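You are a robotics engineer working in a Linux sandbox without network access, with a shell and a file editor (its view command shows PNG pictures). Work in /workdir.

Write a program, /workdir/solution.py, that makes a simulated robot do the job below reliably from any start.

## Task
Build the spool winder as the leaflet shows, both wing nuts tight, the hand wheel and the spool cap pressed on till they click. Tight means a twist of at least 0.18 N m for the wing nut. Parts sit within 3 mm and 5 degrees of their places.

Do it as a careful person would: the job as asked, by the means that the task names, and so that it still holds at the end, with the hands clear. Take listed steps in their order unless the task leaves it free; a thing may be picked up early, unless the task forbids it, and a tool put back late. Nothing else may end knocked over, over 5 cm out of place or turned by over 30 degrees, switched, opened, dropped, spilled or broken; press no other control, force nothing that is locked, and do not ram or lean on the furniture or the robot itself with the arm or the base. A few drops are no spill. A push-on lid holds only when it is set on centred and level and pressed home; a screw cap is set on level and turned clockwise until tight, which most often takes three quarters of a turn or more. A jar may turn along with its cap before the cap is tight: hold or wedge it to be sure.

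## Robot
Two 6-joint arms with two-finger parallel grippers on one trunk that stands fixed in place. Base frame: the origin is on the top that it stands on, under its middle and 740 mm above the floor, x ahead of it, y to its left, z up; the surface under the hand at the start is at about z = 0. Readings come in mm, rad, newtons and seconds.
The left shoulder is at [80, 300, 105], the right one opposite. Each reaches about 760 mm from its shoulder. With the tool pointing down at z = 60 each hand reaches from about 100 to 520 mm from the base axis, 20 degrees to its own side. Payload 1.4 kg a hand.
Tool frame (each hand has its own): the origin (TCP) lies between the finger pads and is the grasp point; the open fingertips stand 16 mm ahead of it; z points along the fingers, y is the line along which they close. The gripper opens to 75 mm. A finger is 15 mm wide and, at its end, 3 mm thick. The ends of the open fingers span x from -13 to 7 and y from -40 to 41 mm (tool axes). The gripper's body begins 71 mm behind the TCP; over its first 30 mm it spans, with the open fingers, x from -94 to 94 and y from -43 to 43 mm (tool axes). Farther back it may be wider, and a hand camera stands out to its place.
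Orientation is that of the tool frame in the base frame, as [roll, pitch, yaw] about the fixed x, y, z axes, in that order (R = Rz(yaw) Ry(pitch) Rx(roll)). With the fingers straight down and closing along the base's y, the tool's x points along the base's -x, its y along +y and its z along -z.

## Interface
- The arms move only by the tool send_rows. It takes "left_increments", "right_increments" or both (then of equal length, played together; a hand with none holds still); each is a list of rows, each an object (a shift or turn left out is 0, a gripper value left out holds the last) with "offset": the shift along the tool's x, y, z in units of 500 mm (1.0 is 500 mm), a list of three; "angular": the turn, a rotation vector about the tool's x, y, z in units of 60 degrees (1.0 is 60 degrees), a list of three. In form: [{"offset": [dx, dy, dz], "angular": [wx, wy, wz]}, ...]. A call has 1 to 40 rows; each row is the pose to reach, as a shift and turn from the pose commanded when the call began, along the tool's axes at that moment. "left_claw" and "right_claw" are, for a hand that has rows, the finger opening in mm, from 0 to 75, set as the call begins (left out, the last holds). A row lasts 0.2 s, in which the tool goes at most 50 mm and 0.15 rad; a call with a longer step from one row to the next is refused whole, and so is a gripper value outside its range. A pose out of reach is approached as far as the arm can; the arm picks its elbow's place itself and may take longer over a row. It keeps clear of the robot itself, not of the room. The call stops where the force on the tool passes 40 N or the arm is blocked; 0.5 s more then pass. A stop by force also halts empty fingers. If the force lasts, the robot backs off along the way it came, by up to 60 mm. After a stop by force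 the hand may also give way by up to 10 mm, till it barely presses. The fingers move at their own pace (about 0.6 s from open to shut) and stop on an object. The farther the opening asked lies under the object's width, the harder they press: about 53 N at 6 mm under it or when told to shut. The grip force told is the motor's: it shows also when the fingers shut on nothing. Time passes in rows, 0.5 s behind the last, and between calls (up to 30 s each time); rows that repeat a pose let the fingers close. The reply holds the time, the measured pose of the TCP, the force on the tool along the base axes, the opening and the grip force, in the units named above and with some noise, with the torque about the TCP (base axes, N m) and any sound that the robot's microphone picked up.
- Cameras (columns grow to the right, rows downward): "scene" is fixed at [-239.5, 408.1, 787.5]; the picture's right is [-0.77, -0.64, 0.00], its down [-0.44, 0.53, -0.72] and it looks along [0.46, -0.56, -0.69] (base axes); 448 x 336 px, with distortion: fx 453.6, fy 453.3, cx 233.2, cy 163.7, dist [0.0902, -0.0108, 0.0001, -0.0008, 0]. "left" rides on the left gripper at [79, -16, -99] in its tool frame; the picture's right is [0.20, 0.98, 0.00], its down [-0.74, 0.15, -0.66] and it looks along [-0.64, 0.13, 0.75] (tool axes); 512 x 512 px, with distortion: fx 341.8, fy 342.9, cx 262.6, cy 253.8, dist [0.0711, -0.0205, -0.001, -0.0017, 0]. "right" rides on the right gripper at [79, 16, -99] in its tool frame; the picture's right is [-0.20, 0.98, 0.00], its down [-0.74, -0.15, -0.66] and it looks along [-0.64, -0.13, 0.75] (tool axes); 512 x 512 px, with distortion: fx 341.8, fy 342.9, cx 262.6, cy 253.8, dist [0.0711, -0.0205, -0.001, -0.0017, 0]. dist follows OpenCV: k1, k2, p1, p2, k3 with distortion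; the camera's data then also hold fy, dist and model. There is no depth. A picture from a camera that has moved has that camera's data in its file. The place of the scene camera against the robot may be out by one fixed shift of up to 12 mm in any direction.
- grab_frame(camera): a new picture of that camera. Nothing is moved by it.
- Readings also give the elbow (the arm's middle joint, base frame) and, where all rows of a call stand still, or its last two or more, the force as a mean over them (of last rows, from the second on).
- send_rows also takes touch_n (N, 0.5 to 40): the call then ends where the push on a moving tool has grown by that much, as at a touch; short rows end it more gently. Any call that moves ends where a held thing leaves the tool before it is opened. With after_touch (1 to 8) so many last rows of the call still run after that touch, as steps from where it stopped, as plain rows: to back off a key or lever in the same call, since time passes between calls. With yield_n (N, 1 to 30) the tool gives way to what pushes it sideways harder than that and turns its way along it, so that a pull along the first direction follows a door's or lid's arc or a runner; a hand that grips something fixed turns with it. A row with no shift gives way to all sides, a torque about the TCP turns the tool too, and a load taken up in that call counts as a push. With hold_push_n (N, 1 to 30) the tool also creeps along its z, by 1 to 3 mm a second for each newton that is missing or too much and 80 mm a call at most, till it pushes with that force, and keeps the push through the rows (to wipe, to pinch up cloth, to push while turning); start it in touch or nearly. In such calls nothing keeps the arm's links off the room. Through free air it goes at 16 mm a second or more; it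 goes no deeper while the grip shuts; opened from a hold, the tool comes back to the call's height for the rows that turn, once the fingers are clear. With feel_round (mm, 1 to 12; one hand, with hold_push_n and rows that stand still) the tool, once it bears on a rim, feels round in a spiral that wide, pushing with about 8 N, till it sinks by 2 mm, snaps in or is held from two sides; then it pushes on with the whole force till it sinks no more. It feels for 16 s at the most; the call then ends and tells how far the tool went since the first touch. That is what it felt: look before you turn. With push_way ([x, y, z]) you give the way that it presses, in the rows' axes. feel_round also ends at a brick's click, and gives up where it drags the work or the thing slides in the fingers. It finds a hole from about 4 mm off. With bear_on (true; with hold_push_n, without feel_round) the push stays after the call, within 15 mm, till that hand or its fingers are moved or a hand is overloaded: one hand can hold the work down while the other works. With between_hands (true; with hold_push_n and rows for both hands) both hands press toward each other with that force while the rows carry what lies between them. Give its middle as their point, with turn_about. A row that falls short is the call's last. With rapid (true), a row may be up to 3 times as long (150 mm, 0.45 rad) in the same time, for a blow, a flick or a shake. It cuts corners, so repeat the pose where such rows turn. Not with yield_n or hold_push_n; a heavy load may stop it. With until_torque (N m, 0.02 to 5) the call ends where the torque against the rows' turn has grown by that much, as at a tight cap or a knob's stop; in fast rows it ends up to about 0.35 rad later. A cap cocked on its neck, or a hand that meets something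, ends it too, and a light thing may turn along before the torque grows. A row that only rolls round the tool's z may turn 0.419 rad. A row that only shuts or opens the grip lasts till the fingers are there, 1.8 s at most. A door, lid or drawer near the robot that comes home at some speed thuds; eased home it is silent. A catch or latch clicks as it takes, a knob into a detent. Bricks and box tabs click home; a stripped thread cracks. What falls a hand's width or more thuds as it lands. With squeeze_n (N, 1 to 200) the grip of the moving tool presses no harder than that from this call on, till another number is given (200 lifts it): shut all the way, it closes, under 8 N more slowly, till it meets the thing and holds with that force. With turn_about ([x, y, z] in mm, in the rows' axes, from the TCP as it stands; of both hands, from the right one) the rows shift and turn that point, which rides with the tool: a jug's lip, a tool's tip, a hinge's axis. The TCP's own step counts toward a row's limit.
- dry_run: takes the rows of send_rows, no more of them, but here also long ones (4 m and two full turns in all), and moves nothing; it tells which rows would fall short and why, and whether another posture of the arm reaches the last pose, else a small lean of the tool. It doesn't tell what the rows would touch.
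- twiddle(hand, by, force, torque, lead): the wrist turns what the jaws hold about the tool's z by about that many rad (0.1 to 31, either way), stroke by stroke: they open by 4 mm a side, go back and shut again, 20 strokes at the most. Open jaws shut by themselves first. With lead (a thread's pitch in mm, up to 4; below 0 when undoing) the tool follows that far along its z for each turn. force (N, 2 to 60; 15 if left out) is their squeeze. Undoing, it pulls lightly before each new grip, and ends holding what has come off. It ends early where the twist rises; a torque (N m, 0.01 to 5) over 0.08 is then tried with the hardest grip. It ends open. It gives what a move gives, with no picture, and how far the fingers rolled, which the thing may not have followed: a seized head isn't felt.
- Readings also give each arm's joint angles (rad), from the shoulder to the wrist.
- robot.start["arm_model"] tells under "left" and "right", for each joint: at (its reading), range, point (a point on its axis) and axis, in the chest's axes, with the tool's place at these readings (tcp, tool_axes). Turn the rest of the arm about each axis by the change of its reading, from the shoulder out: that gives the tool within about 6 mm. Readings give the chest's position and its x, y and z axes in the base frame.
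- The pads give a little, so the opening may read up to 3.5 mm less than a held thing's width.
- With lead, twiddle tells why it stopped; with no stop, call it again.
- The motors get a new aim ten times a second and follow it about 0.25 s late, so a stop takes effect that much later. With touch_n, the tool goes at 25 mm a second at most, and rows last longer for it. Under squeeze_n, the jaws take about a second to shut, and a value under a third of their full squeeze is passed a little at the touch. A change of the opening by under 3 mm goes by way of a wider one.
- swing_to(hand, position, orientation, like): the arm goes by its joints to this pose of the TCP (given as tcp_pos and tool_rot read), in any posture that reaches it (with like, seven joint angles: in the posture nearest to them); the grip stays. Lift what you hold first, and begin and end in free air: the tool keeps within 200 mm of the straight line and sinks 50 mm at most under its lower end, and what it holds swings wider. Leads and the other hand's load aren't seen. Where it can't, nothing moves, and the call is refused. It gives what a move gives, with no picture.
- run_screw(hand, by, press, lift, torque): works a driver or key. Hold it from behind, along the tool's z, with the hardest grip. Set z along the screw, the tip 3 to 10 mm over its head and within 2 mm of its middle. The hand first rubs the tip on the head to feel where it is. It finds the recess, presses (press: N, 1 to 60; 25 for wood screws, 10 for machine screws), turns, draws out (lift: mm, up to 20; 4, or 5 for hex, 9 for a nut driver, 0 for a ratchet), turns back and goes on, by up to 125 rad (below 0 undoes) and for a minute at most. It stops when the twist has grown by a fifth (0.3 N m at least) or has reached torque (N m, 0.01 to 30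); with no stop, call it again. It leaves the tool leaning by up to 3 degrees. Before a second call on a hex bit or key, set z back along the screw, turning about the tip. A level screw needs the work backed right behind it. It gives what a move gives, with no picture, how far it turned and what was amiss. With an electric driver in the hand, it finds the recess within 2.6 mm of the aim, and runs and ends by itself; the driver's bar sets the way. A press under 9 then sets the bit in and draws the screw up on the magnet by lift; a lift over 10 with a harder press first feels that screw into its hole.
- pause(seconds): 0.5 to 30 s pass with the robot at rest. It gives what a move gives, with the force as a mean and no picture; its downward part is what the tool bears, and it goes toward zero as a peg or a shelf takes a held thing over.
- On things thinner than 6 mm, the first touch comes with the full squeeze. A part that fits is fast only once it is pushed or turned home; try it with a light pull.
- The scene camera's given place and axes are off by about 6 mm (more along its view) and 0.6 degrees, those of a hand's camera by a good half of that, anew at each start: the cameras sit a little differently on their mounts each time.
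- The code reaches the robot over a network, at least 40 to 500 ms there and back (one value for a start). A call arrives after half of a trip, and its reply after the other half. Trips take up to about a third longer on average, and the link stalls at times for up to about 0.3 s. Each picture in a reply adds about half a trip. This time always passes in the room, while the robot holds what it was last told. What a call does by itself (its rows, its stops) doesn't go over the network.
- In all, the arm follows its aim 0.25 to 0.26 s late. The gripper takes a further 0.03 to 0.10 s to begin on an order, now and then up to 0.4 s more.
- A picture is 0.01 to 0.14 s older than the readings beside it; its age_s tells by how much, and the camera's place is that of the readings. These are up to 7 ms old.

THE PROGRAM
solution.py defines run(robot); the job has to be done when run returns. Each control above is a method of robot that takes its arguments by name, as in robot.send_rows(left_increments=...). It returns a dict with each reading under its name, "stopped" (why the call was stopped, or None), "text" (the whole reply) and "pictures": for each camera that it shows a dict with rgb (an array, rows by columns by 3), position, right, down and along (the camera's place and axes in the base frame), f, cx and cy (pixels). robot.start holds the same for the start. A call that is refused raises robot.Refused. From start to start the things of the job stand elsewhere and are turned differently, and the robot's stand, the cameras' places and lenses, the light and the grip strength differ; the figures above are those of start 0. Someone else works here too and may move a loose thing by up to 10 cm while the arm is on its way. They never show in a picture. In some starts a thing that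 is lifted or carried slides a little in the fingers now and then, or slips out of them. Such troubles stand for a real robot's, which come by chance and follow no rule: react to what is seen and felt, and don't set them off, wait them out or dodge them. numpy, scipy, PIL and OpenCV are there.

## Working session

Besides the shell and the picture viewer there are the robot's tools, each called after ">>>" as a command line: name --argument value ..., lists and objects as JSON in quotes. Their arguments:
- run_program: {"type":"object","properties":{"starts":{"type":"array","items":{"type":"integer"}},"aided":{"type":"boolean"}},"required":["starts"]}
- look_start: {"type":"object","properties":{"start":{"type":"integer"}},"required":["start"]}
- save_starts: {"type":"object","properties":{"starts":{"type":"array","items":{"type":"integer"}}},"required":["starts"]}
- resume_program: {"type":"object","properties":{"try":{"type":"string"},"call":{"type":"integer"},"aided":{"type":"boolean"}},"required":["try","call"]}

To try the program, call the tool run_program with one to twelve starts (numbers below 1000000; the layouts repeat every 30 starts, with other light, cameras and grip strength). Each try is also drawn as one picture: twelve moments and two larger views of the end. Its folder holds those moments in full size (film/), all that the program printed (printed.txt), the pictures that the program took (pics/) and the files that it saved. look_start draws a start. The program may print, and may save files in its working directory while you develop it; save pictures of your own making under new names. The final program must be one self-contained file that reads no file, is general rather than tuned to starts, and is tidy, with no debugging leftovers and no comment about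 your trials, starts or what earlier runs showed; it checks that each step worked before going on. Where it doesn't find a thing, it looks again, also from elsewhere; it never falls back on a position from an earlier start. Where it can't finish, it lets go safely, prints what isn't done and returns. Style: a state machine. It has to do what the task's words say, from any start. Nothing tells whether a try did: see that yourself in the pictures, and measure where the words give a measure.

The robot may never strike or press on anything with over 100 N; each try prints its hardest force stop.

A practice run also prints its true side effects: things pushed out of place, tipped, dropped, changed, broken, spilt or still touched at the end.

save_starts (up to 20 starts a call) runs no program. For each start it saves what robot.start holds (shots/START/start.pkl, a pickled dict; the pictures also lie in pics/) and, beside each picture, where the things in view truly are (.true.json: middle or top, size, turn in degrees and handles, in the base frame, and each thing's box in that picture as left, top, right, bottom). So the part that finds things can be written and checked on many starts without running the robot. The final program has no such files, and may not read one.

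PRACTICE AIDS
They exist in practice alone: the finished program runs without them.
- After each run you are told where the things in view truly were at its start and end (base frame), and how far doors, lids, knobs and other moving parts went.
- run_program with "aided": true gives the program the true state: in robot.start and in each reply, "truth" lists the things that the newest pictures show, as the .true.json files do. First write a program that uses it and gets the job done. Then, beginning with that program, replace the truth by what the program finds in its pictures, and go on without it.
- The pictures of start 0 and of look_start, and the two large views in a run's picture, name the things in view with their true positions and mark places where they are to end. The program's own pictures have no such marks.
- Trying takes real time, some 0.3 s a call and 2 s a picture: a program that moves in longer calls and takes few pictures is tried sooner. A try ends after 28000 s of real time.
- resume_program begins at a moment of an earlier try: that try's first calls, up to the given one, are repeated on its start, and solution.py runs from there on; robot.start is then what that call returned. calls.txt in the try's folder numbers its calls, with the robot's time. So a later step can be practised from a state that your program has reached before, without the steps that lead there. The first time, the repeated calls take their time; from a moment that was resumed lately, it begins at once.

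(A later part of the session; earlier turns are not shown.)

```bash
cd /workdir && cat src/f_room.py src/g_plan.py
```

```text
# ---------------------------------------------------------------- keeping clear of things

TRAVEL_LEVEL = 100.0
ANY_TURN = tuple(np.arange(-180, 180, 15) * DEG)
ROBOT_PARTS = [Body(Kind("mast", "", (disc(55, 0, 38), disc(39, 0, 110), disc(28, 0, 700, x=-10))), np.eye(4)),
               *(Body(Kind("arm foot", "", (disc(38, 0, 75), Solid(42, 108, 0, 0, 5))), shift(*root))
                 for root in ROOT.values())]
KEEP_OUT = Solid(42, 108, 0, 0, 52)     # the box round the foot of an arm that the robot will not enter


@lru_cache(maxsize=None)
def hand_points(opening):
    """Points on the skin of the fingers, and of the palm and camera, in the tool frame."""
    fingers = [(x, side * (opening / 2 + y), z)
               for z, thick in ((16, 3), (8, 4.5), (0, 6), (-8, 7.5), (-16, 9), (-28, 15), (-45, 22), (-62, 30))
               for x in np.linspace(6.5, max(0.92 * z - 21, -62), 7 if z < 8 else 3)
               for y in (0, thick) for side in (1, -1)]
    palm = [(x, y, z) for y in np.linspace(-44, 44, 7)
            for x, z in [(x, -71) for x in range(-94, 30, 15)] + [(50, -95), (72, -105), (90, -87), (106, -105),
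                                                                  (-94, -101), (-80, -166), (-80, -240)]]
    return np.array(fingers), np.array(palm, float)


def own_clearance(arm, tool, opening):
    """Room between the hand and the two arms, both as it is and as the robot reckons it."""
    fingers, palm = hand_points(round(opening))
    q = arm.joints(tool)
    reckoned = apply(forward(arm.hand, q), np.vstack([fingers, palm]))
    least = min(KEEP_OUT.distance(reckoned - ROOT["left" if tool[1, 3] > 0 else "right"]).min() - 2,
                norm(reckoned[:, :2] - ROOT[arm.hand][:2] * (1, -1)).min() - 100)
    groups = fingers, palm[palm[:, 0] < 40], [(86, -20 * SIDE[arm.hand], -120)]
    points, needed = np.vstack(groups), np.repeat([47, 38, 56], [len(group) for group in groups])
    for angles, allowance in ((q, 0), (q + arm.model.errors[:6], 6)):
        frames = links(arm.hand, angles)
        local = apply(inverse(frames[1]) @ frames[-1] @ FLANGE_TO_TOOL, points)
        least = min(least, (norm(local - np.clip(local[:, 2:], 0, 264) * UP) - needed).min() + allowance)
    return least


class Room:
    """What is known to stand on the bench: modelled bodies, and a height map of everything else."""

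    def __init__(self, views, bodies):
        self.bodies, grid = bodies, ground_grid(BENCH_AREA)
        evidence = mosaic(views, "bench", 0.0, BENCH_AREA)
        known = np.min([solid.outside(apply(inverse(body.frame), grid))
                        for body in bodies + ROBOT_PARTS for solid in body.kind.solids], 0) < 14
        bare = cv2.medianBlur(np.uint8((evidence > 0.05) | known), 7)
        self.open_bench = cv2.erode(bare, np.ones((15, 15), np.uint8)) > 0
        covered = cv2.medianBlur(np.uint8((evidence < -0.6) & ~known), 7) > 0
        heights = np.zeros(covered.shape, np.float32)
        heights[covered] = self.carve(grid[covered], views)
        # Where the bench is hidden from a line across it up to its far edge, a leaflet leans over it.
        behind = np.cumprod(bare[::-1] == 0, 0)[::-1] * np.maximum.accumulate(covered, 0)
        foot = behind.argmax(0)
        across = np.min([np.abs(foot - np.roll(foot, by)) for by in (-4, 4)], 0) < 3
        heights = np.where(behind, across * np.minimum(2 * CELL * np.cumsum(behind * covered, 0), 270), heights)
        self.heights = cv2.dilate(np.float32(heights), np.ones((1, 7), np.uint8))

    @staticmethod
    def carve(cells, views):
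        """How high each cell may be built up, since no picture shows the bench through it."""
        heights = np.full(len(cells), 8.0)
        for level in range(8, 72, 8):
            solid = np.flatnonzero(heights == level)
            for view in views:
                pixels = view.project(cells[solid] + level * UP)
                seen = np.flatnonzero(view.sees(pixels))
                solid = np.delete(solid, seen[likeness("bench", tints(view, pixels[seen])) > 0.9])
            heights[solid] += 8
        return heights

    def clearance(self, points, ignore=()):
        """Least distance of points from anything but the bare bench."""
        height = sample(self.heights, (points[:, 1::-1] - BENCH_AREA[0, ::-1]) / CELL, cv2.INTER_NEAREST)
        least = np.where(height > 0, 0.5 * (points[:, 2] - height), 50).min()
        for body in self.bodies + ROBOT_PARTS:
            if body not in ignore and norm(points[:, :2] - body.place[:2]).min() < body.kind.radius + 75:
                least = min(least, body.distance(points).min())
        return least

    def hand_clearance(self, tools, opening, ignore=()):
        """Room left round the hand at some tool poses; the palm is given a wider berth than the fingers."""
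        fingers, palm = (np.vstack([apply(tool, points) for tool in tools]) for points in hand_points(round(opening)))
        return min(self.clearance(fingers, ignore), self.clearance(palm, ignore) / 2, palm[:, 2].min() - 3)

    def others(self, *bodies):
        return [body for body in self.bodies if body not in bodies]

    def carried_by(self, body):
        """The axles that stand in a holder."""
        return [other for other in self.bodies if (body.kind, other.kind) == (HOLDER, AXLE) and other.place[2] > 2]

    def put(self, body, frame):
        """Notes a body at a new place, turned as little as its symmetry allows, with all that it carries."""
        if body.kind.period and not body.lean and frame[2, 2] > 0.9:
            turn = yaw_of(frame) - yaw_of(body.frame)
            frame = frame @ pose(rz(wrap(turn, body.kind.period) - turn))
        for rider in self.carried_by(body):
            rider.frame = frame @ inverse(body.frame) @ rider.frame
        body.frame, self.bodies = frame, self.others(body) + [body]

    def account_for(self, body):
        """Takes a body that has been recognised late out of the height map."""
        self.heights[body.distance(ground_grid(BENCH_AREA)) < 20] = 0

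    def free_spots(self, part, lean):
        """For each place on the bare bench, the frames in which a part could be put down there at a lean."""
        grid = ground_grid(BENCH_AREA) + UP
        free = self.open_bench & (np.min([body.distance(grid) for body in self.others(part) + ROBOT_PARTS], 0) > 20)
        for x, y in product(range(150, 460, 50), range(-550, 310, 50)):
            frames = [upright(x, y, 0, turn) @ lying(part.kind, lean) for turn in ANY_TURN]
            cells = [((apply(frame, part.kind.skin)[:, :2] - BENCH_AREA[0]) / CELL).astype(int) for frame in frames]
            frames = [frame for frame, under in zip(frames, cells) if free[tuple(under.T)].all()]
            if frames:
                yield frames

    def aloft(self, arm, tool, opening, load):
        """A pose from which the arm can travel, as straight above the given one as it can reach."""
        points = np.vstack([*hand_points(round(opening)), load])
        out = (tool[:3, 3] - ROOT[arm.hand]) * (1, 1, 0)
        ways = sorted(product((0, 15, 30, 60, 100, 150), (0, 5, 10, 15, 22, 30, 40, -20), (0, 40, 80)),
                      key=lambda way: way[0] + 0.7 * abs(way[1]) + way[2])
        for pull, lean, ahead in ways:
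            axes = rot(lean * DEG * np.cross(unit(out), UP)) @ tool[:3, :3]
            raised = pose(axes, tool[:3, 3] + pull * np.sign(300 - norm(out)) * unit(out) + (ahead, 0, 0))
            raised[2, 3] = max(TRAVEL_LEVEL - (points @ axes[2]).min(), tool[2, 3])
            if (arm.margin(raised) > 0.08 and own_clearance(arm, raised, opening) > 12
                    and self.clearance(apply(raised, points)) > 6):
                return raised
        raise NoWay("there is no room to raise the hand")

    def route(self, arm, target, opening, load=np.zeros((0, 3))):
        """Joint angles that lead up, across and down to the target; `load` are points of a held part."""
        points = np.vstack([*hand_points(round(opening)), load])
        start, end = (self.aloft(arm, tool, opening, load) for tool in (arm.tool, target))
        for radii, ahead in product(((0, 900), (220, 400), (250, 330), (190, 190)), (-np.inf, 200)):
            corners = [arm.joints(start)]
            for tool in (start, end):
                out = (tool[:3, 3] - ROOT[arm.hand]) * (1, 1, 0)
                aside = shift(*(np.clip(norm(out), *radii) - norm(out)) * unit(out)) @ tool
                aside[0, 3] = max(aside[0, 3], ahead)
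                if norm(aside[:3, 3] - tool[:3, 3]) > 1 and arm.margin(aside) > 0.05:
                    corners.append(arm.joints(aside))
            corners.append(arm.joints(end))
            passed = [arm.model.tool(q) for a, b in zip(corners, corners[1:])
                      for q in np.linspace(a, b, int(8 * np.abs(b - a).max()) + 1)]
            if (self.clearance(np.vstack([apply(tool, points) for tool in passed])) > 3
                    and min(own_clearance(arm, tool, opening) for tool in passed) > 5):
                return arm.line(start, 30) + corners[1:] + arm.line(target, 35, end)
        raise NoWay("there is no clear way across the bench")


# ---------------------------------------------------------------- the leaflet, and how to hold each part

TILTS = tuple(np.array([10, 0, 18, 26, -12, 33, 40, -24, 46, -36]) * DEG)


@dataclass(frozen=True)
class Hold:
    """Where the fingers take a part: its width there, and the height down to which they reach."""
    width: float
    low: float
    turns: tuple = ANY_TURN

    def tool(self, turn, tilt):
        """The tool in the frame of the part; a leaning finger grips near its lower corner."""
        x = 3 * np.clip(tilt / (20 * DEG), -1, 1)
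        return pose(grip(turn, tilt), (self.low + (5.5 - abs(x)) * np.sin(abs(tilt))) * UP) @ shift(-x, 0, -16)

    @property
    def wide(self):
        return min(self.width + 18, FULLY_OPEN)

    @property
    def loose(self):
        return self.width + 9


@dataclass(frozen=True)
class LyingHold(Hold):
    """Takes a part that lies as in the frame `rest` across its axis, at the level `low` along that axis."""
    rest: np.ndarray = None

    def tool(self, turn, tilt):
        tip = pose(grip(turn, tilt), apply(self.rest, self.low * UP)) @ shift(z=4)
        tip[2, 3] = max(tip[2, 3], 0.5 + 5.5 * np.sin(abs(tilt)))
        return inverse(self.rest) @ tip @ shift(z=-16)


HOLDS = {AXLE: Hold(8, 15), CRANK: Hold(14, 12.5), SMALL_IDLER: Hold(31, 2), LARGE_IDLER: Hold(43, 2),
         SPINDLE: Hold(14, 19), PILLAR: Hold(16, 3), BRIDGE: Hold(26, 1.8, (0, np.pi)),
         NUT: Hold(14, 2, (0, np.pi)), COLLAR: Hold(36, 1.8), WHEEL: Hold(56, 7),
         SPOOL: Hold(58, 16), CAP: Hold(26, 3), POST: Hold(16, 22), ROLLER: Hold(22, 1.8)}


@dataclass(frozen=True)
class Step:
    """One part and its seat on the base. Its underside first meets something at the level `mouth`."""
    kind: Kind
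    x: float
    y: float
    z: float
    mouth: float
    turns: tuple = ANY_TURN
    clicks: bool = False

    @property
    def nudge(self):
        """The turn that may free the part where it hangs."""
        return 0.8 * np.pi / self.kind.teeth if self.kind.teeth else (0.6 if self.kind is BRIDGE else 10) * DEG

    def frame(self, turn, level=None):
        return upright(self.x, self.y, self.z if level is None else level, turn)

    def way(self, turn):
        """Frames on the base through which the part gets to its seat."""
        if self.kind is NUT:
            return [self.frame(turn, self.mouth + HOVER)] + [self.frame(turn + BACK_TURN - by, self.mouth - 2)
                                                             for by in STROKE]
        return [self.frame(turn, level) for level in np.linspace(self.mouth + HOVER, self.z, 3)]


AXLE_TOP, STUD_TOP, BRIDGE_TOP, SHAFT_TOP = 38.0, 44.8, 37.9, 72.8
HOVER = 15.0
STROKE = np.linspace(0, np.pi, 9)
BACK_TURN = 25 * DEG    # of the first stroke, kept in hand to get a nut off its stud again
WING_SPAN = 42.0
LEAFLET = (*(Step(AXLE, x, ROW, 4, PLATE) for x in AXLE_X),
           *(Step(kind, x, ROW, PLATE, AXLE_TOP) for kind, x in zip((CRANK, SMALL_IDLER, LARGE_IDLER, SPINDLE), AXLE_X)),
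           *(Step(PILLAR, x, ROW, PLATE, STUD_TOP) for x in STUD_X),
           Step(BRIDGE, 0, ROW, 30, SHAFT_TOP, turns=(0,)),
           *(Step(NUT, x, ROW, BRIDGE_TOP, STUD_TOP) for x in STUD_X),
           Step(COLLAR, AXLE_X[3], ROW, BRIDGE_TOP, SHAFT_TOP),
           Step(WHEEL, AXLE_X[0], ROW, 40, 50, turns=(), clicks=True),
           Step(SPOOL, AXLE_X[3], ROW, 45.7, SHAFT_TOP),
           Step(CAP, AXLE_X[3], ROW, SHAFT_TOP, 80.7, clicks=True),
           Step(POST, 0, POST_Y, 4.2, PLATE),
           Step(ROLLER, 0, POST_Y, 51.2, 68.2))


@dataclass
class Move:
    """A way to take a part somewhere: `grasp` is the tool in the part's frame, `way` the frames it passes."""
    cost: float = np.inf
    arm: Arm = None
    part: Body = None
    hold: Hold = None
    grasp: np.ndarray = None
    way: list = None


def cheapest(moves):
    return min(moves, key=lambda move: move.cost, default=Move())


def lowered_to(frame):
    return [shift(z=height) @ frame for height in (30, 15, 0)]


class Planner:
    """Chooses arm, grasp and turn for a part; `failed` are tool poses that did not work before."""

    def __init__(self, room, arms, part, failed=()):
        self.room, self.arms, self.part, self.failed = room, arms, part, failed
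        self.hold, self.known = HOLDS[part.kind], {}
        if part.lean:
            fall = FALLS[part.kind]
            self.hold = LyingHold(fall.width, fall.level, (0, np.pi), lying(part.kind, part.lean))

    def awkwardness(self, arm, way, grasp, opening):
        """Cost of the postures along a way; infinite if one is out of reach or touches something."""
        tools = [frame @ grasp for frame in way]
        key = arm.hand, opening, (tools[-1].round(3) + 0.0).tobytes()
            self.known[key] = np.inf
            margin = min(arm.margin(tool) for tool in tools) if arm.margin(tools[-1]) > 0.08 else 0
            if margin > 0.08:
                own = min(own_clearance(arm, tool, opening) for tool in tools)
                clearance = self.room.hand_clearance(tools, opening, (self.part,)) if own > 0 else 0
                if clearance > 0.5:
                    self.known[key] = (np.mean([arm.model.joints(tool)[5] for tool in (tools[0], tools[-1])]) ** 2 / 2
                                       + 4 * (ramp(margin, 0.35, 0.08) + ramp(clearance, 6, 0.5)) + 8 * ramp(own, 15, 0)
                                       + 6 * sum(np.allclose(tools[-1][:3, :3], bad[:3, :3], atol=0.3)
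                                                 and norm(tools[-1][:3, 3] - bad[:3, 3]) < 15 for bad in self.failed))

    def carrying(self, arm, grasp, ways):
        """The best of some ways for a part that is held with this grasp."""
        return cheapest(Move(self.awkwardness(arm, way, grasp, self.hold.loose), arm, self.part, self.hold, grasp, way)
                        for way in ways)

    def direct(self, start, ways):
        best = Move()
        for tilt, arm, turn in product(TILTS, self.arms, self.hold.turns):
            grasp, cost = self.hold.tool(turn, tilt), ((tilt - TILTS[0]) / (14 * DEG)) ** 2
            if cost < best.cost:
                cost += 0.5 * self.awkwardness(arm, lowered_to(start), grasp, self.hold.wide)
            if cost < best.cost:
                move = self.carrying(arm, grasp, ways)
                best = cheapest([best, replace(move, cost=move.cost + cost)])
        return best

    def spots(self, lean, goal):
        """For each free place, the ways down to it; places between the part and its goal come first."""
        spots = sorted(self.room.free_spots(self.part, lean),
                       key=lambda frames: norm(norm(frames[0][:3, 3] - np.array([goal, self.part.place]))))
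        return [[lowered_to(frame) for frame in frames] for frames in spots]

    def by_way_of_bench(self, ways):
        """The first of two moves, for a part that cannot go any of the ways in one."""
        options = []
        for spot in self.spots(self.part.lean, ways[0][-1][:3, 3]):
            for ends in [spot] if self.hold.turns == ANY_TURN else [[way] for way in spot[::3]]:
                first = self.direct(self.part.frame, ends)
                second = self.direct(first.way[-1], ways) if first.arm else first
                if second.arm:
                    options.append(replace(first, cost=first.cost + 2 * second.cost))
            if len(options) >= 6:
                break
        return cheapest(options)

    def detour(self, ways):
        """A move to another place on the bench that helps the part on: one that rights it, or else shifts it."""
        if self.part.lean:
            ways = sum(self.spots(FALLS[self.part.kind].rests[self.part.lean], ways[0][-1][:3, 3])[:10], [])
            move = self.direct(self.part.frame, ways)
            if move.arm:
                return move
        return self.by_way_of_bench(ways)

    def viewing(self):
        """The best posture from which to look at the part."""
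        above = [[shift(z=50) @ self.part.frame]]
        return cheapest(self.carrying(arm, self.hold.tool(turn, TILTS[0]), above)
                        for arm, turn in product(self.arms, ANY_TURN))

    def winding(self, seat):
        """The best half turn in which to wind a nut down to its seat, again and again."""
        best = Move()
        for tilt, arm, turn in product(sorted(TILTS, key=abs), self.arms, ANY_TURN):
            grasp, cost = self.hold.tool(0, tilt), (tilt / (10 * DEG)) ** 2 + (arm is not self.arms[0])
            if cost < best.cost:
                way = [seat @ pose(rz(turn - by)) for by in STROKE]
                cost += self.awkwardness(arm, way, grasp, WING_SPAN)
                best = cheapest([best, Move(cost, arm, self.part, self.hold, grasp, way)])
        return best
```

```bash
cd /workdir && sed -n 1,330p src/h_job.py
```

```text
# ---------------------------------------------------------------- the job

# Radius, bearing, height, tilt and yaw of the poses from which each arm looks over the bench.
SURVEY = [(390, -45, 175, 15, 0), (390, -15, 175, 15, 0), (390, 15, 175, 15, 0), (390, 45, 175, 15, 0),
          (230, 30, 240, 22, 0), (290, -60, 155, 0, 0), (290, -20, 155, 0, -10), (280, 0, 160, -12, -85),
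          (290, 20, 155, 0, 10), (280, 35, 160, -12, 85), (290, 60, 155, 0, 20), (165, 70, 155, 0, 0),
          (180, 35, 145, 0, -105), (165, 25, 155, 0, 0), (165, -25, 155, 0, 0), (180, -35, 145, 0, 105),
          (165, -70, 155, 0, 0)]
PARKED = (200, -70, 150)
GAP = 4.0               # height over the mouth at which a part is lined up
SEATED = 1.3            # a part is felt to be home when it is less than this above its seat
SEEN_SEATED = 2.2       # the same for what a picture shows
PITCH = 1.0
THREAD = 6.05           # how far a wing nut runs down its stud
TIGHT = 0.33            # N m beyond the twist of a nut that runs freely
MISSES = 4              # tries at the seat after which a part is put down and taken anew
PATIENCE = 260          # effort allowed for one step: 1 for each state and 10 for each setback


class Builder:
    """The state machine. Each state is a method that returns the next one."""

    def __init__(self, robot):
        self.arms, self.troubles = [Arm(robot, hand) for hand in SIDE], (Setback, robot.Refused)
        self.todo = list(LEAFLET)
        self.room = self.base = self.part = self.hold = self.grasp = None
        self.arm, self.holding = self.arms[-1], False
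        self.origin = self.spot = None      # where the held part was taken, and where on the bench it is to go
        self.lost = None                    # a thing that has to be looked for
        self.pending = None                 # how to go on with a part that is to stay on its seat
        self.turn = self.level = self.stroke_end = 0.0
        self.effort = self.misses = self.unseen = 0
        self.failed, self.doubted, self.free_twists = [], [], []

    def advance(self, state):
        self.effort += 1
        if self.effort > PATIENCE:
            return self.give_up()
        try:
            return state()
        except self.troubles as trouble:
            print(f"{state.__name__}: {trouble}")
            trace('SETBACK', state.__name__, trouble); self.setbacks = getattr(self, 'setbacks', 0) + 1  # DEV
            self.effort += 10
            return self.recover

    # ------------------------------------------------------------ helpers

    @property
    def step(self):
        return self.todo[0]

    def ways_to_seat(self):
        return [[self.base.frame @ frame for frame in self.step.way(turn)] for turn in self.step.turns]

    def over_seat(self, level, turn=None):
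        """The tool pose that holds the part over its seat, with its underside at a level."""
        return self.base.frame @ self.step.frame(self.turn if turn is None else turn, level) @ self.grasp

    def on_base(self):
        """The frame of the held part on the base."""
        return inverse(self.base.frame) @ self.arm.tool @ inverse(self.grasp)

    def height(self):
        return self.on_base()[2, 3]

    def has_part(self):
        return -5.5 < self.arm.opening - self.hold.width < 2

    def take_hold(self):
        self.arm.set_fingers(0)
        if not self.has_part():
            raise Setback(f"the fingers missed the {self.part.kind.name}")
        self.holding = True

    def check_grip(self):
        self.part.frame = self.arm.tool @ inverse(self.grasp)
        if not self.has_part():
            raise Setback(f"the {self.part.kind.name} slipped out of the fingers")

    def let_go(self):
        arm = self.arm
        arm.set_fingers(max(self.hold.loose, arm.opening + 4))
        self.holding = False
        arm.play(arm.line(arm.raised(35), 8))

    def load(self):
        """Points of what the hand holds, in the tool frame."""
        return apply(inverse(self.grasp), self.part.kind.skin) if self.holding else np.zeros((0, 3))

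    def rise(self):
        arm = self.arm
        arm.play(arm.line(self.room.aloft(arm, arm.tool, arm.opening, self.load()), 25))

    def travel(self, target, opening=None):
        arm = self.arm
        if opening and arm.tool[2, 3] < TRAVEL_LEVEL:
            self.rise()
        route = self.room.route(arm, target, opening or arm.opening, self.load())
        arm.play(route + arm.shake(arm.joints(target), rows=5), opening)

    def park(self):
        self.travel(around(self.arm.hand, *PARKED))

    def change_to(self, arm):
        if arm is not self.arm:
            self.park()
            self.arm = arm

    def see_on_bench(self, view, body):
        """Notes where exactly a picture from close by shows a loose thing."""
        others = self.room.others(body)
        if any(body in self.room.carried_by(other) for other in others):
            frame, share = body.frame, fit(view, body, (0.5, 0.5, 0.3, 0.02, 0.02, 0), others)[1] + 0.06
        else:
            turnable = body.lean > 0 or body.kind.period > 2
            start = settle(body, [view], 60 * DEG)[0] if turnable and body.kind.radius < 50 else body.frame
            frame, share = fit(view, Body(body.kind, start), (3, 3, 0, 0, 0, 0.05 * turnable), others,
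                               search=shifts_within(5, 0.5))
        trace('seen', body.kind.name, frame[:3, 3] - body.place, 'turn %.1f' % (norm(rotvec(frame @ inverse(body.frame))) / DEG), round(share, 2)); keep(view, 'approach', Body(body.kind, frame))  # DEV
        if share < 0.48:
            self.lost = body
            self.doubted.append(replace(body))
            raise Setback(f"the {body.kind.name} is not where it was")
        self.room.put(body, frame)

    def see_base(self, view, *in_front):
        """Follows the base, which slides easily, in a picture taken over the seat."""
        seat = apply(self.base.frame, (self.step.x, self.step.y, 0))
        old = self.base.frame  # DEV
        frame, share = track(view, self.base, seat, [*in_front, *self.room.others(self.base)])
        trace('   base', apply(frame, (self.step.x, self.step.y, 0)) - seat, 'yaw %.2f' % (wrap(yaw_of(frame) - yaw_of(old)) / DEG), 'z %.2f' % frame[2, 3], round(share, 2))  # DEV
        if share < 0.45:
            keep(view, 'baselost', self.base)  # DEV
            self.lost = self.base
            raise Setback("the base is not where it was")
        self.base.frame = frame

    def see_on_seat(self, view, level, reach):
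        """The level at which a picture shows the part on the axis of its seat, and the share of its edges."""
        part = Body(self.step.kind, self.base.frame @ self.step.frame(self.turn, level))
        frame, share = fit(view, part, (0.1, 0.1, 2, 0, 0, 0.05 * (part.kind.period > 0)), [self.base],
                           search=np.arange(-2, reach + 0.1, 0.25)[:, None] * UP)
        trace('   on seat', apply(inverse(self.base.frame @ self.step.frame(0)), frame[:3, 3]), round(share, 2)); keep(view, 'seat', Body(part.kind, frame), self.base)  # DEV
        return (inverse(self.base.frame) @ frame)[2, 3], share

    def find_on_seat(self, level, reach):
        """The level of a part that has been let go on its seat; it is lost if three looks do not show it."""
        view = self.arm.look()
        self.part.frame = self.base.frame @ self.step.frame(self.turn, level)
        self.see_base(view, self.part)
        level, share = self.see_on_seat(view, level, reach)
        self.unseen = self.unseen + 1 if share < 0.33 else 0
        if self.unseen >= 3:
            self.pending, self.lost = None, self.part
        if self.unseen:
            raise Setback(f"the {self.part.kind.name} is not on its seat")
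        return level

    def see_in_hand(self, view, level=None):
        """Measures the grasp anew; a part that rests on something is known to be at that level."""
        part, axes = self.part, rz(yaw_of(view.tool @ pose(rz(np.pi / 2))) - np.pi / 2)
        part.frame = view.tool @ inverse(self.grasp)
        old = part.frame  # DEV
        spread = np.array([1, 0.4, 0.4, 0.003, 0.006, 0.05 * (part.kind in (BRIDGE, WHEEL))])
        if level is not None:
            part.frame, spread[2] = shift(z=level - (inverse(self.base.frame) @ part.frame)[2, 3]) @ part.frame, 0.1
        frame, share = fit(view, part, spread, axes=axes, search=np.arange(-5, 5.1, 0.5)[:, None] * (1, 0, 0))
        trace('   in hand', (frame[:3, 3] - old[:3, 3]) @ axes, rotvec(frame @ inverse(old)) @ axes / DEG, round(share, 2)); keep(view, 'hand', Body(part.kind, frame))  # DEV
        if share > 0.35:
            part.frame, self.grasp = frame, inverse(frame) @ view.tool

    def landing(self):
        """By how much the part would miss the mouth if only the shoulder sank, the gap, and its rates by joint."""
        arm, step = self.arm, self.step
        bottom = (arm.tool @ inverse(self.grasp))[:3, 3]
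        rates = jacobian(arm.hand, arm.q + arm.model.errors[:6])
        rates = rates[:3] + np.cross(rates[3:].T, bottom - arm.tool[:3, 3]).T
        miss = bottom - apply(self.base.frame, (step.x, step.y, step.mouth - 0.5))
        return miss - rates[:, 1] * miss[2] / rates[2, 1], miss[2] - 0.5, rates

    def sink(self):
        """Jiggles the part down, a few mm at a time, till it is home or stays put."""
        arm, before = self.arm, np.inf
        while self.step.z + SEATED < self.height() < before - 1.5:
            before = self.height()
            path = arm.line(self.over_seat(max(before - 6, self.step.z - 3)), 2, lead=0.5)
            arm.play([q + 0.4 * SHAKE * (-1) ** i for i, q in enumerate(path)] + path[-1:])
            trace('   sunk', self.on_base()[:3, 3] - self.step.frame(0)[:3, 3], arm.reply[arm.hand + '_force'])  # DEV

    def stroke(self, start, end, lift=0.0):
        """Joint angles that take the hand round the stud."""
        turns = np.linspace(start, end, int(abs(end - start) / 0.125) + 2)
        return self.arm.follow([self.over_seat(self.level + lift, turn) for turn in turns])

    def screw_to(self, turn, force):
        """Turns the held nut while bearing down on it, and reckons how far down that takes it."""
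        self.arm.play([self.arm.bearing_down(q, force) for q in self.stroke(self.turn, turn)])
        self.level, self.turn = max(self.level - PITCH * (self.turn - turn) / (2 * np.pi), self.step.z), turn

    def ease_off(self, force):
        self.arm.play([self.arm.bearing_down(self.arm.q, share * force) for share in (0.7, 0.4, 0.15)]
                      + self.arm.shake(self.arm.q, 0.5, 3))

    # ------------------------------------------------------------ finding and choosing

    def survey(self):
        """Looks over the whole bench, calibrates the arms and takes stock."""
        views = []
        for arm in self.arms:
            for spot in SURVEY:
                arm.swing(backward(arm.hand, around(arm.hand, *spot)))
                views.append(arm.look())
            arm.swing(backward(arm.hand, around(arm.hand, *PARKED)))
        models, miss = calibrate(views)
        trace('calibrated', round(miss, 2)); keep_survey(views, models)  # DEV
        if miss > 1.0:
            raise Setback("the pictures of the bench do not agree")
        for arm in self.arms:
            arm.model = models[arm.hand]
        bodies = take_stock(views, [BASE, HOLDER], ROBOT_PARTS, (300, -150, 0))
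        if len(bodies) < 2:
            raise Setback("the base or the axles are not in sight")
        self.base, holder = sorted(bodies, key=lambda body: body.kind is HOLDER)
        bodies += take_stock(views, [step.kind for step in LEAFLET if step.kind is not AXLE],
                             ROBOT_PARTS + bodies, self.base.place)
        self.room = Room(views, bodies + axles_in(holder, views))
        return self.choose

    def search(self):
        """Looks for a thing round the place where it was, and then all over the bench."""
        lost, room, views = self.lost, self.room, [self.arm.look()]
        near = lost.place[:2] + np.array([[-1], [1]]) * (130 + lost.kind.radius)
        lookouts = [(arm, backward(arm.hand, around(arm.hand, *spot))) for arm, spot in product(self.arms, SURVEY)
                    if not self.holding or (arm is self.arm and spot[0] > 200)]
        known = room.others(lost, *room.carried_by(lost)) + ROBOT_PARTS + self.doubted[-3:-1]
        nearest = best_lookouts([arm.model.camera(q) for arm, q in lookouts], ground_grid(near)[::8, ::8])
        for chosen, area in ((nearest, near), (sorted(set(range(len(lookouts))) - set(nearest)), BENCH_AREA)):
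            for arm, q in (lookouts[i] for i in chosen):
                with suppress(NoWay):
                    self.change_to(arm)
                    self.travel(arm.model.tool(q), None if self.holding else FULLY_OPEN)
                    views.append(arm.look())
                    keep(views[-1], 'search')  # DEV
            for found in take_stock(views, [lost.kind], known, lost.place, area, leans_of(lost.kind)):
                trace('found', lost.kind.name, found.place, 'lean', found.lean, 'moved', found.place - lost.place)  # DEV
                room.put(lost, found.frame)
                room.account_for(lost)
                self.lost = None
                return self.recover
        raise Setback(f"the {lost.kind.name} is nowhere to be seen")

    def choose(self):
        """Picks the part, arm and grasp for the next step."""
        if not self.todo:
            return self.finish
        step = self.step
        if not step.turns:
            return self.read_square
        planners = [Planner(self.room, self.arms, body, self.failed)
                    for body in self.room.bodies if body.kind is step.kind]
        if not planners:
            self.lost = Body(step.kind, self.base.frame)
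            return self.search
        ways, self.spot = self.ways_to_seat(), None
        move = cheapest(planner.direct(planner.part.frame, ways) for planner in planners
                        if not planner.part.lean or step.kind in (AXLE, POST))
        if not move.arm:
            move = cheapest(planner.detour(ways) for planner in planners)
            if not move.arm:
                self.lost = planners[0].part
                raise Setback(f"there is no way to take the {step.kind.name} to its seat")
            self.spot = move.way[-1]
        self.change_to(move.arm)
        self.part, self.hold, self.grasp = move.part, move.hold, move.grasp
        self.turn = yaw_of(inverse(self.base.frame) @ move.way[0])
        trace('==', step.kind.name, move.arm.hand, self.part.place, 'lean', self.part.lean, 'cost', round(move.cost, 1), 'tilt', *(round(np.degrees(np.arcsin(-(f @ self.grasp)[2, 0]))) for f in (self.part.frame, move.way[0])), 'turn', round(self.turn / DEG), '' if self.spot is None else f'FERRY {self.spot[:2, 3]}')  # DEV
        return self.approach

    def read_square(self):
        """Looks how the square end of the crank is turned, since the hand wheel has to match it."""
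        step = self.step
        move = Planner(self.room, self.arms, Body(CAP, self.base.frame @ step.frame(0))).viewing()
        if not move.arm:
            raise Setback("there is no way to look at the crank")
        self.change_to(move.arm)
        self.travel(move.way[0] @ move.grasp, FULLY_OPEN)
        view = self.arm.look()
        self.see_base(view)
        turn = square_turn(view, self.base.frame @ step.frame(0, step.mouth))
        trace('square', round(turn / DEG, 1)); keep(view, 'square', Body(CRANK, self.base.frame @ step.frame(turn, PLATE)))  # DEV
        self.todo[0] = replace(step, turns=tuple(turn + np.arange(4) * np.pi / 2))
        return self.choose

    # ------------------------------------------------------------ fetching

    def approach(self):
        """Goes over the part and looks where exactly it is."""
        part, room, before = self.part, self.room, self.part.frame
        self.failed.append(before @ self.grasp)
        self.travel(shift(z=max(42, part.kind.height - self.hold.low + 10)) @ before @ self.grasp, self.hold.wide)
        view = self.arm.look()
        for body in [other for other in room.bodies if part in room.carried_by(other)] + [part]:
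            self.see_on_bench(view, body)
        change = inverse(before) @ part.frame
        if norm(change[:3, 3]) < 4 and norm(rotvec(change)) < 15 * DEG:
            return self.pick
        self.failed.pop()
        return self.choose

    def pick(self):
        arm, part = self.arm, self.part
        arm.go(part.frame @ self.grasp, 12)
        off = arm.tool[:3, 3] - (part.frame @ self.grasp)[:3, 3]
        if off[2] > 3.5:
            raise Setback("the fingers came down on something")
        self.take_hold()
        trace('closed', arm.opening, 'off', off)  # DEV
        self.grasp = inverse(pose(self.grasp[:3, :3].T, apply(inverse(arm.tool), part.place) * (1, 0, 1)))
        self.origin, arm.clicked = part.frame, False
        self.room.bodies.remove(part)
        arm.play(arm.line(shift(z=16) @ arm.tool, 5))
        return self.carry

    def carry(self):
        self.check_grip()
        self.travel(self.over_seat(self.step.mouth + HOVER) if self.spot is None
                    else shift(z=HOVER) @ self.spot @ self.grasp)
```

```bash
cd /workdir && sed -n 331,600p src/h_job.py; cat dev/wrapper.py dev/harness.py; cat tmp/k1.py; cat solution.py
```

```text
        self.check_grip()
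        return self.align if self.spot is None else self.set_down

    def set_down(self):
        """Puts the part on the bench, from where it can be taken with a better grasp."""
        arm = self.arm
        self.see_in_hand(arm.look())
        arm.go(shift(z=-0.7) @ self.spot @ self.grasp, 5)
        trace('set down', (arm.tool @ inverse(self.grasp))[:3, 3] - self.spot[:3, 3], arm.reply[arm.hand + '_force'])  # DEV
        self.room.put(self.part, self.spot)
        if self.spot[2, 2] < 0.999 or self.misses:
            self.lost, self.misses = self.part, 0
        self.let_go()
        return self.search if self.lost else self.choose

    # ------------------------------------------------------------ fitting

    def align(self):
        """Brings the part just over the mouth of its seat, with both in the picture."""
        arm, part = self.arm, self.part
        view = arm.look()
        self.see_in_hand(view)
        self.see_base(view, part)
        # After repeated misses the aim wanders round the place that the pictures give.
        aside = rz(2.4 * self.misses) @ (0.6 * np.sqrt(max(self.misses - 1, 0)), 0, 0)
        _, _, rates = self.landing()
        arm.go(shift(*aside + rates[:, 1] * GAP / rates[2, 1]) @ self.over_seat(self.step.mouth), 6)
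        for attempt in range(6):
            self.check_grip()
            self.see_base(arm.look(), part)
            miss, gap, rates = self.landing()
            trace('   miss', miss, 'gap', round(gap, 2))  # DEV
            if norm(miss - aside) < 0.5 + 0.08 * attempt:
                break
            q = np.where(WRIST, arm.q, arm.aim)
            q[3:5] -= np.linalg.solve(rates[:2, 3:5], (miss - aside)[:2])
            arm.play(arm.shake(q, WRIST))
        return self.land

    def land(self):
        """Lowers the part into the mouth by the shoulder alone, so that the other joints stay stuck."""
        arm = self.arm
        _, gap, rates = self.landing()
        landed = arm.aim.copy()
        landed[1] = arm.q[1] + FRICTION_LAG[1] - (gap + 4) / rates[2, 1]
        arm.play(np.linspace(arm.aim, landed, 8)[2:])
        trace('landed', round(self.height() - self.step.mouth, 2), arm.reply[arm.hand + '_force'])  # DEV
        self.check_grip()
        return self.start_thread if self.step.kind is NUT else self.work_down

    def work_down(self):
        """Works the part down to its seat; where it hangs, it is lifted and turned a little."""
        arm, step = self.arm, self.step
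        for nudge in (1, -2, 1.5, 0):
            self.sink()
            if arm.clicked and step.clicks or self.height() < (step.mouth - 3 if step.clicks else step.z + SEATED):
                return self.press
            if not nudge or (self.height() > step.mouth - 2 and step.kind is not WHEEL):
                break
            level = self.height() + 3
            self.turn += nudge * step.nudge
            trace('   nudge', nudge)  # DEV
            arm.play(arm.line(shift(z=3) @ arm.tool))
            arm.go(self.over_seat(level))
        view = arm.look()
        self.check_grip()
        self.see_base(view, self.part)
        if self.height() > step.mouth - 2:
            self.see_in_hand(view, step.mouth)
        elif self.see_on_seat(view, step.z, 12)[0] < step.z + SEATED:
            return self.press
        self.misses += 1
        raise Setback(f"the {step.kind.name} does not go down")

    def press(self):
        """Pushes the part home: lightly, or harder and harder till it clicks."""
        arm, step = self.arm, self.step
        self.pending = self.revisit
        for force in (8, 12, 16, 20, 24) if step.clicks else (4,):
            arm.play(arm.shake(arm.bearing_down(arm.joints(self.over_seat(self.height())), force), 0.7, 5))
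            trace('   pressed', force, self.on_base()[:3, 3] - step.frame(0)[:3, 3], arm.reply[arm.hand + '_force'], arm.clicked)  # DEV
            if arm.clicked:
                break
        self.ease_off(force)
        return self.release

    def release(self):
        self.turn = yaw_of(self.on_base())
        self.let_go()
        return self.verify

    def revisit(self):
        self.travel(self.over_seat(self.step.z + 35 + 12 * self.unseen), self.hold.wide)
        return self.verify

    def verify(self):
        """Ticks the step off if the part is seen on its seat; takes hold of it again if it stands proud."""
        step = self.step
        self.level = self.find_on_seat(step.z, 12)
        trace('VERIFY', step.kind.name, round(self.level - step.z, 2))  # DEV
        if self.level > step.z + (1.0 if step.clicks and not self.arm.clicked else SEEN_SEATED):
            if step.kind is NUT:
                return self.straddle
            self.arm.set_fingers(self.hold.loose)
            self.arm.go(self.over_seat(self.level), 10)
            self.take_hold()
            self.pending = None
            return self.work_down
        self.base.kind = joined(self.base.kind, step.kind, step.frame(self.turn))
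        self.base.frame = upright(*self.base.place[:2], 0, yaw_of(self.base.frame))
        self.todo.pop(0)
        self.effort, self.misses, self.failed, self.doubted, self.pending = 0, 0, [], [], None
        self.setbacks = 0  # DEV
        return self.choose

    # ------------------------------------------------------------ wing nuts

    def start_thread(self):
        """Gives the nut its first stroke and lets go if it is seen to sit on the stud; else turns it back."""
        arm, step, first = self.arm, self.step, self.turn + BACK_TURN
        self.level, self.pending = step.z + THREAD, self.straddle
        arm.play(arm.shake(arm.bearing_down(arm.q, 3), 0.7))
        self.screw_to(first - np.pi, 3.5)
        self.ease_off(3)
        view = arm.look()
        self.check_grip()
        self.see_base(view, self.part)
        self.see_in_hand(view, self.level)
        trace('thread', self.on_base()[:3, 3] - step.frame(0)[:3, 3])  # DEV
        if norm(self.on_base()[:2, 3] - (step.x, step.y)) > 1.8:
            self.screw_to(first, 0)
            self.pending, self.misses = None, self.misses + 1
            raise Setback("the wing nut is beside its stud")
        self.turn = yaw_of(self.on_base())
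        self.let_go()
        return self.straddle

    def straddle(self):
        """Brings the open fingers down round the nut, in a posture that suits half turns."""
        arms = sorted(self.arms, key=lambda arm: arm is not self.arm)
        move = Planner(self.room, arms, self.part, self.failed).winding(self.base.frame @ self.step.frame(0))
        if not move.arm:
            raise Setback("there is no room to turn the wing nut")
        self.change_to(move.arm)
        self.failed.append(move.way[-1] @ move.grasp)
        self.grasp, self.stroke_end = move.grasp, yaw_of(inverse(self.base.frame) @ move.way[-1])
        self.turn, self.free_twists = self.stroke_end + 0.06 + (self.turn - self.stroke_end - 0.06) % np.pi, [0.05]
        trace('straddle', move.arm.hand, round(move.cost, 1), 'tilt', round(np.degrees(np.arcsin(-self.grasp[2, 0]))), round(self.turn / DEG), round(self.stroke_end / DEG))  # DEV
        self.travel(self.over_seat(self.level + 25), WING_SPAN)
        self.see_base(self.arm.look(), self.part)
        self.arm.go(self.over_seat(self.level + 0.5), 10)
        return self.regrip

    def regrip(self):
        """Looks whether the nut is as far down as reckoned, and takes hold of it again."""
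        seen = self.find_on_seat(self.level, 2)
        trace('regrip seen %.2f reckoned %.2f' % (seen - self.step.z, self.level - self.step.z), self.on_base()[:3, 3] - (self.step.x, self.step.y, self.level))  # DEV
        self.level = max(np.clip(self.level, seen - 2, seen + 1.2), self.step.z)
        if norm(self.on_base()[:3, 3] - (self.step.x, self.step.y, self.level)) > 1.8:
            self.arm.go(self.over_seat(self.level + 0.5))
        self.take_hold()
        return self.wind

    def wind(self):
        """Turns the nut briskly, to the end of the stroke or till it is half a turn from its seat."""
        free = 2 * np.pi * ((self.level - self.step.z) / PITCH - 0.5)
        if free > 0.3:
            self.screw_to(max(self.turn - free, self.stroke_end), 2.5)
            self.free_twists.append(self.arm.twist)
            trace('   wound', self.on_base()[:3, 3] - self.step.frame(0)[:3, 3], self.arm.twist)  # DEV
        return self.tighten if self.turn > self.stroke_end else self.reach_back

    def tighten(self):
        """Turns on by small steps, bearing down so that the base stays put, till the nut holds back."""
        arm, force, twists = self.arm, 13, [0.0]
        arm.play([arm.bearing_down(arm.q, share * force) for share in (0.25, 0.5, 0.75, 1)])
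        while self.turn > self.stroke_end and np.mean(twists[-2:]) < TIGHT:
            self.screw_to(max(self.turn - (4 if twists[-1] > 0.12 else 9) * DEG, self.stroke_end), force)
            twists.append(arm.twist - np.median(self.free_twists))
        trace('   tighten to %.0f' % (self.turn / DEG), 'level %.2f' % (self.level - self.step.z), np.array(twists[1:]))  # DEV
        self.ease_off(force)
        if np.mean(twists[-2:]) < TIGHT:
            return self.reach_back
        self.pending = self.revisit
        return self.release

    def reach_back(self):
        """Opens past the wings and goes back for the next half turn."""
        arm = self.arm
        arm.set_fingers(WING_SPAN)
        self.holding, self.turn = False, self.stroke_end + np.pi
        arm.play(self.stroke(self.stroke_end, self.turn, lift=3)
                 + arm.shake(arm.joints(self.over_seat(self.level + 0.5)), rows=6))
        return self.regrip

    # ------------------------------------------------------------ setbacks and the end

    def recover(self):
        """Gets the hand into the open after a setback and decides where to go on."""
        if self.room is None:
            return self.survey
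        arm = self.arm
        if self.holding and self.pending:
            self.holding, self.turn = False, yaw_of(self.on_base())
        if self.holding and not self.has_part():
            self.note_fall()
        if arm.tool[2, 3] < TRAVEL_LEVEL:
            if self.part and not self.holding:
                self.let_go()
            arm.play(arm.line(arm.raised(45), 4))
        self.rise()
        if arm.adrift:
            arm.swing(arm.q)
        if self.lost:
            return self.search
        return self.pending or (self.try_again if self.holding else self.choose)

    def note_fall(self):
        """Guesses where a part that slipped has got to; an axle just lifted may have dropped back into its hole."""
        part, way = self.part, (self.arm.tool - self.origin)[:3, 3] * (1, 1, 0)
        self.holding = False
        self.room.put(part, self.origin)
        if part.kind is not AXLE or norm(way) > 25:
            part.frame, self.lost = shift(*0.8 * way) @ self.origin, part

    def try_again(self):
        """Takes the held part to its seat once more, unless that keeps failing."""
        if self.spot is None:
            move = Planner(self.room, self.arms, self.part).carrying(self.arm, self.grasp, self.ways_to_seat())
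            if not move.arm or self.misses >= MISSES:
                return self.put_aside
            self.turn = yaw_of(inverse(self.base.frame) @ move.way[0])
        return self.carry

    def put_aside(self):
        """Chooses a place on the bench for the held part, so that its step can begin afresh."""
        planner = Planner(self.room, self.arms, self.part)
        move = planner.carrying(self.arm, self.grasp, sum(planner.spots(0, self.arm.tool[:3, 3])[:20], []))
        if move.arm:
            self.spot, self.todo[0] = move.way[-1], LEAFLET[-len(self.todo)]
        return self.carry

    def give_up(self):
        """Puts down what the hand still holds, and ends."""
        with suppress(*self.troubles):
            self.recover()
            if self.holding:
                self.put_aside()
                if self.carry() == self.set_down:
                    self.set_down()
        return self.finish()

    def finish(self):
        if self.room:
            with suppress(*self.troubles):
                self.park()
        print("Not done: " + ", ".join(step.kind.name for step in self.todo) if self.todo else "The winder is built.")


def run(robot):
    builder = Builder(robot)
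    state = builder.survey
    while state:
        state = builder.advance(state)
import sys; sys.path.insert(0,'/workdir/dev')
import harness
def hook(b,st):
    if b.setbacks>4: raise SystemExit('setbacks')
    return st
def run(robot): harness.main(robot,cached=True,hook=hook,limit=55)
"""dev wrapper: logs, checkpoints, resume, cached surveys"""
import sys,os,pickle,traceback,time,copy,io,glob
sys.path.insert(0,'/workdir/dev')
import lib
from lib import *
cv2.setNumThreads(1)
KINDS={k.name:k for k in vars(lib).values() if isinstance(k,Kind)}
def fixkind(k): return KINDS.get(k.name,k) if k.name!='base' or len(k.solids)==len(BASE.solids) else k
class Proxy:
    def __init__(s,r): s.r=r;s.n=0;s.start=r.start;s.Refused=r.Refused;s.t=r.start['t'];s.truth=[];s.tbase=None
    def __getattr__(s,k):
        f=getattr(s.r,k)
        def g(**kw):
            if time.time()>s.end: raise SystemExit('wall limit')
            s.n+=1;o=f(**kw);s.t=o.get('t',s.t)
            if o.get('truth'):
                s.truth=o['truth'];s.tbase=next((t for t in s.truth if t['name']=='winder base'),s.tbase)
            extra=[l for l in o['text'].split('\n') if l and not l.startswith(('t:','left_','right_','chest')) and 'joints allow' not in l] if k not in('grab_frame','dry_run') else []
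            if extra or o['stopped']: lib.trace('  !!',k,o['stopped'],extra)
            return o
        return g
def dump(b):
    d=dict(b.__dict__);d.pop('robot',0);del d['troubles'];d['todo']=(len(b.todo),b.todo[0].turns if b.todo else None);d['arm']=b.arm.hand;d['arms']=[{k:v for k,v in a.__dict__.items() if k not in('robot','reply')} for a in b.arms]
    return {k:(('state',v.__name__) if hasattr(v,'__self__') else v) for k,v in d.items()}
def restore(b,d):
    d=dict(d)
    for a,s in zip(b.arms,d.pop('arms')): a.__dict__.update(s)
    if 'holding' not in d: d['holding']=True;d['todo']=(d['todo'],LEAFLET[-d['todo']].turns)
    b.__dict__.update({k:(getattr(b,v[1]) if isinstance(v,tuple) and v and isinstance(v[0],str) and v[0]=='state' else v) for k,v in d.items()})
    b.todo=list(LEAFLET[len(LEAFLET)-d['todo'][0]:]);b.arm=next(a for a in b.arms if a.hand==d['arm'])
    if b.todo and not b.todo[0].turns: b.todo[0]=replace(b.todo[0],turns=d['todo'][1])
    for x in b.room.bodies+[v for v in d.values() if isinstance(v,Body)]: x.kind=fixkind(x.kind)
def start_no(): return int(os.getcwd().split('start')[-1].split('_')[0])
def packed(view):
    v=copy.copy(view);v.rgb=cv2.imencode('.png',view.rgb)[1];v.clear=cv2.imencode('.png',view.clear)[1];return v
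def main(robot,cached=False,until=-1,hook=None,limit=40):
    out=open('out.txt','w',buffering=1);R=Proxy(robot);os.makedirs('k',exist_ok=True);cnt=[0];T0=time.time();R.end=T0+60*limit
    lib.trace=lambda *a:print('%4d %5.0f'%(R.n,R.t),*a,file=out)
    def keep(view,tag,*bodies):
        pickle.dump((packed(view),tag,len(LEAFLET)-len(b.todo),[Body(x.kind,x.frame) for x in bodies],R.n,R.truth),open('k/%03d.pkl'%cnt[0],'wb'));cnt[0]+=1
        if R.tbase and tag in('hand','seat','square','slipped'):
            B=upright(*R.tbase['centre'][:2],0,R.tbase['yaw']*DEG)@b.step.frame(0);kind=CRANK if tag=='square' else b.step.kind
            c=[t for t in R.truth if TN.get(t['name']) is kind]
            if c:
                t=min(c,key=lambda t:norm(np.array(t['centre'])-(bodies[0].place if bodies else view.tool[:3,3])))
                lib.trace('      TRUE',apply(inverse(B),(*t['centre'][:2],t['foot_top_z'][0])),'yaw',wrap(t['yaw']-R.tbase['yaw'],360),'tilt',t['tilt'],'| mine',apply(inverse(b.base.frame@b.step.frame(0)),bodies[0].place) if bodies else '')
    lib.keep=keep
    lib.keep_survey=lambda views,models:pickle.dump(([packed(v) for v in views],models),open('survey.pkl','wb'))
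    b=lib.Builder(R);b.robot=R;b.setbacks=0;state=b.survey;st=start_no()
    if robot.start['t']>1:
        c=[(round(abs(float(f.split('_t')[-1][:-4])-robot.start['t']),1),-os.path.getmtime(f),f) for f in glob.glob(f'/workdir/runs/*_start{st}/cp_*.pkl')+glob.glob(f'/workdir/runs/*_start{st}_*/cp_*.pkl')]
        f=min(c)[2];name,R.n,d=pickle.load(open(f,'rb'));restore(b,d);state=getattr(b,name);lib.trace('resumed',f,min(c)[0])
    elif cached and st<12:
        M=pickle.load(open('/workdir/tmp/models.pkl','rb'))[st];b.room=pickle.load(open(f'/workdir/tmp/R{st}.pkl','rb'))
        for x in b.room.bodies: x.kind=fixkind(x.kind)
        for a in b.arms: a.model=M[a.hand];a.swing(backward(a.hand,around(a.hand,*PARKED)))
        b.base=next(x for x in b.room.bodies if x.kind is BASE);state=b.choose
    try:
        while state and len(b.todo)>until:
            if b.room and state.__name__ in('choose','align','tighten','straddle','recover'): pickle.dump((state.__name__,R.n,dump(b)),open('cp_%02d_%s_c%d_t%.1f.pkl'%(len(LEAFLET)-len(b.todo),state.__name__,R.n,R.t),'wb'))
            if hook: state=hook(b,state)
            if state: state=b.advance(state)
    except SystemExit as e: lib.trace('ABORT',e)
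    except Exception: lib.trace('CRASH',traceback.format_exc())
    lib.trace('END todo',len(b.todo),'cpu %.0f wall %.0f'%(time.process_time(),time.time()-T0));print('left',len(b.todo))
import sys,re; sys.path.insert(0,'tmp')
from i1 import *
a=FA('right',ArmModel('right'))
D=sum((pickle.load(open(f'runs/021_start{i}/dry.pkl','rb')) for i in range(3)),[])
print(len(D));print(next(d[3] for d in D if 'meet' in d[3])[:500])
def terms(tool,op):
    fingers,palm=hand_points(op);q=a.model.joints(tool);fr=links('right',q)
    def up(P):
        l=apply(inverse(fr[1])@fr[-1]@FLANGE_TO_TOOL,P);return norm(l-np.clip(l[:,2:],0,264)*UP).min()
    return [KEEP_OUT.distance(apply(tool,fingers)-ROOT['right']).min(),KEEP_OUT.distance(apply(tool,palm)-ROOT['right']).min(),up(fingers),up(np.array([(86,20,-120)])),up(palm[(palm[:,0]<40)&(palm[:,2]>-110)]),up(palm[palm[:,0]>40]),up(palm[palm[:,2]<-110])]
ok,bad=[],[]
for op,par,P,t in D:
    m=re.search(r'rows? (\d+)',t.split('fall short')[1]) if 'fall short' in t else None
    n=int(m.group(1))-1 if m else len(P)
    if n>0: ok.append(terms(P[n-1],op))
    if n<len(P): bad.append(terms(P[n],op))
ok,bad=np.array(ok),np.array(bad);print(len(ok),len(bad))
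print('box-f box-p up-f up-cam up-palm up-camside up-wrist')
for p in (0,1,3,10): print(p,np.percentile(ok,p,0))
m=(bad[:,0]>2)&(bad[:,2]>47)&(bad[:,3]>60);print(m.sum());print(bad[m][:25])
import sys; sys.path.insert(0,'/workdir/dev')
from lib import *
def run(robot):
    st=int(os.getcwd().split('start')[-1]);op,z,b,roll=[(36,4,-45,0),(0,13,-45,0),(36,4,-45,15),(36,4,-45,-15),(36,4,-14,0)][st]
    a=Arm(robot,'right');a.swing(backward('right',around('right',230,-30,100)));a.set_fingers(op);T0=forward('right',a.aim);out=[];t0=time.time()
    for tilt,yaw in product((-42,-34,-26,-18,-8,5,25,45),range(-135,136,15)):
        P=[around('right',r,b,z,tilt,yaw)@pose(rx(roll*DEG))@shift(z=-16) for r in [230,200,180,165,150,140,130]+list(range(123,49,-3))]
        P=[p for p in P if a.margin(p)>0.02]
        if len(P)<5: continue
        S=[inverse(T0)@p for p in P]
        try: r=robot.dry_run(right_increments=[{"offset":(s[:3,3]/500).tolist(),"angular":(rotvec(s)/(60*DEG)).tolist()} for s in S]);out.append((op,(b,tilt,yaw,z,roll),P,r['text']))
        except robot.Refused as e: pass
    pickle.dump(out,open('dry.pkl','wb'));print(len(out))
```

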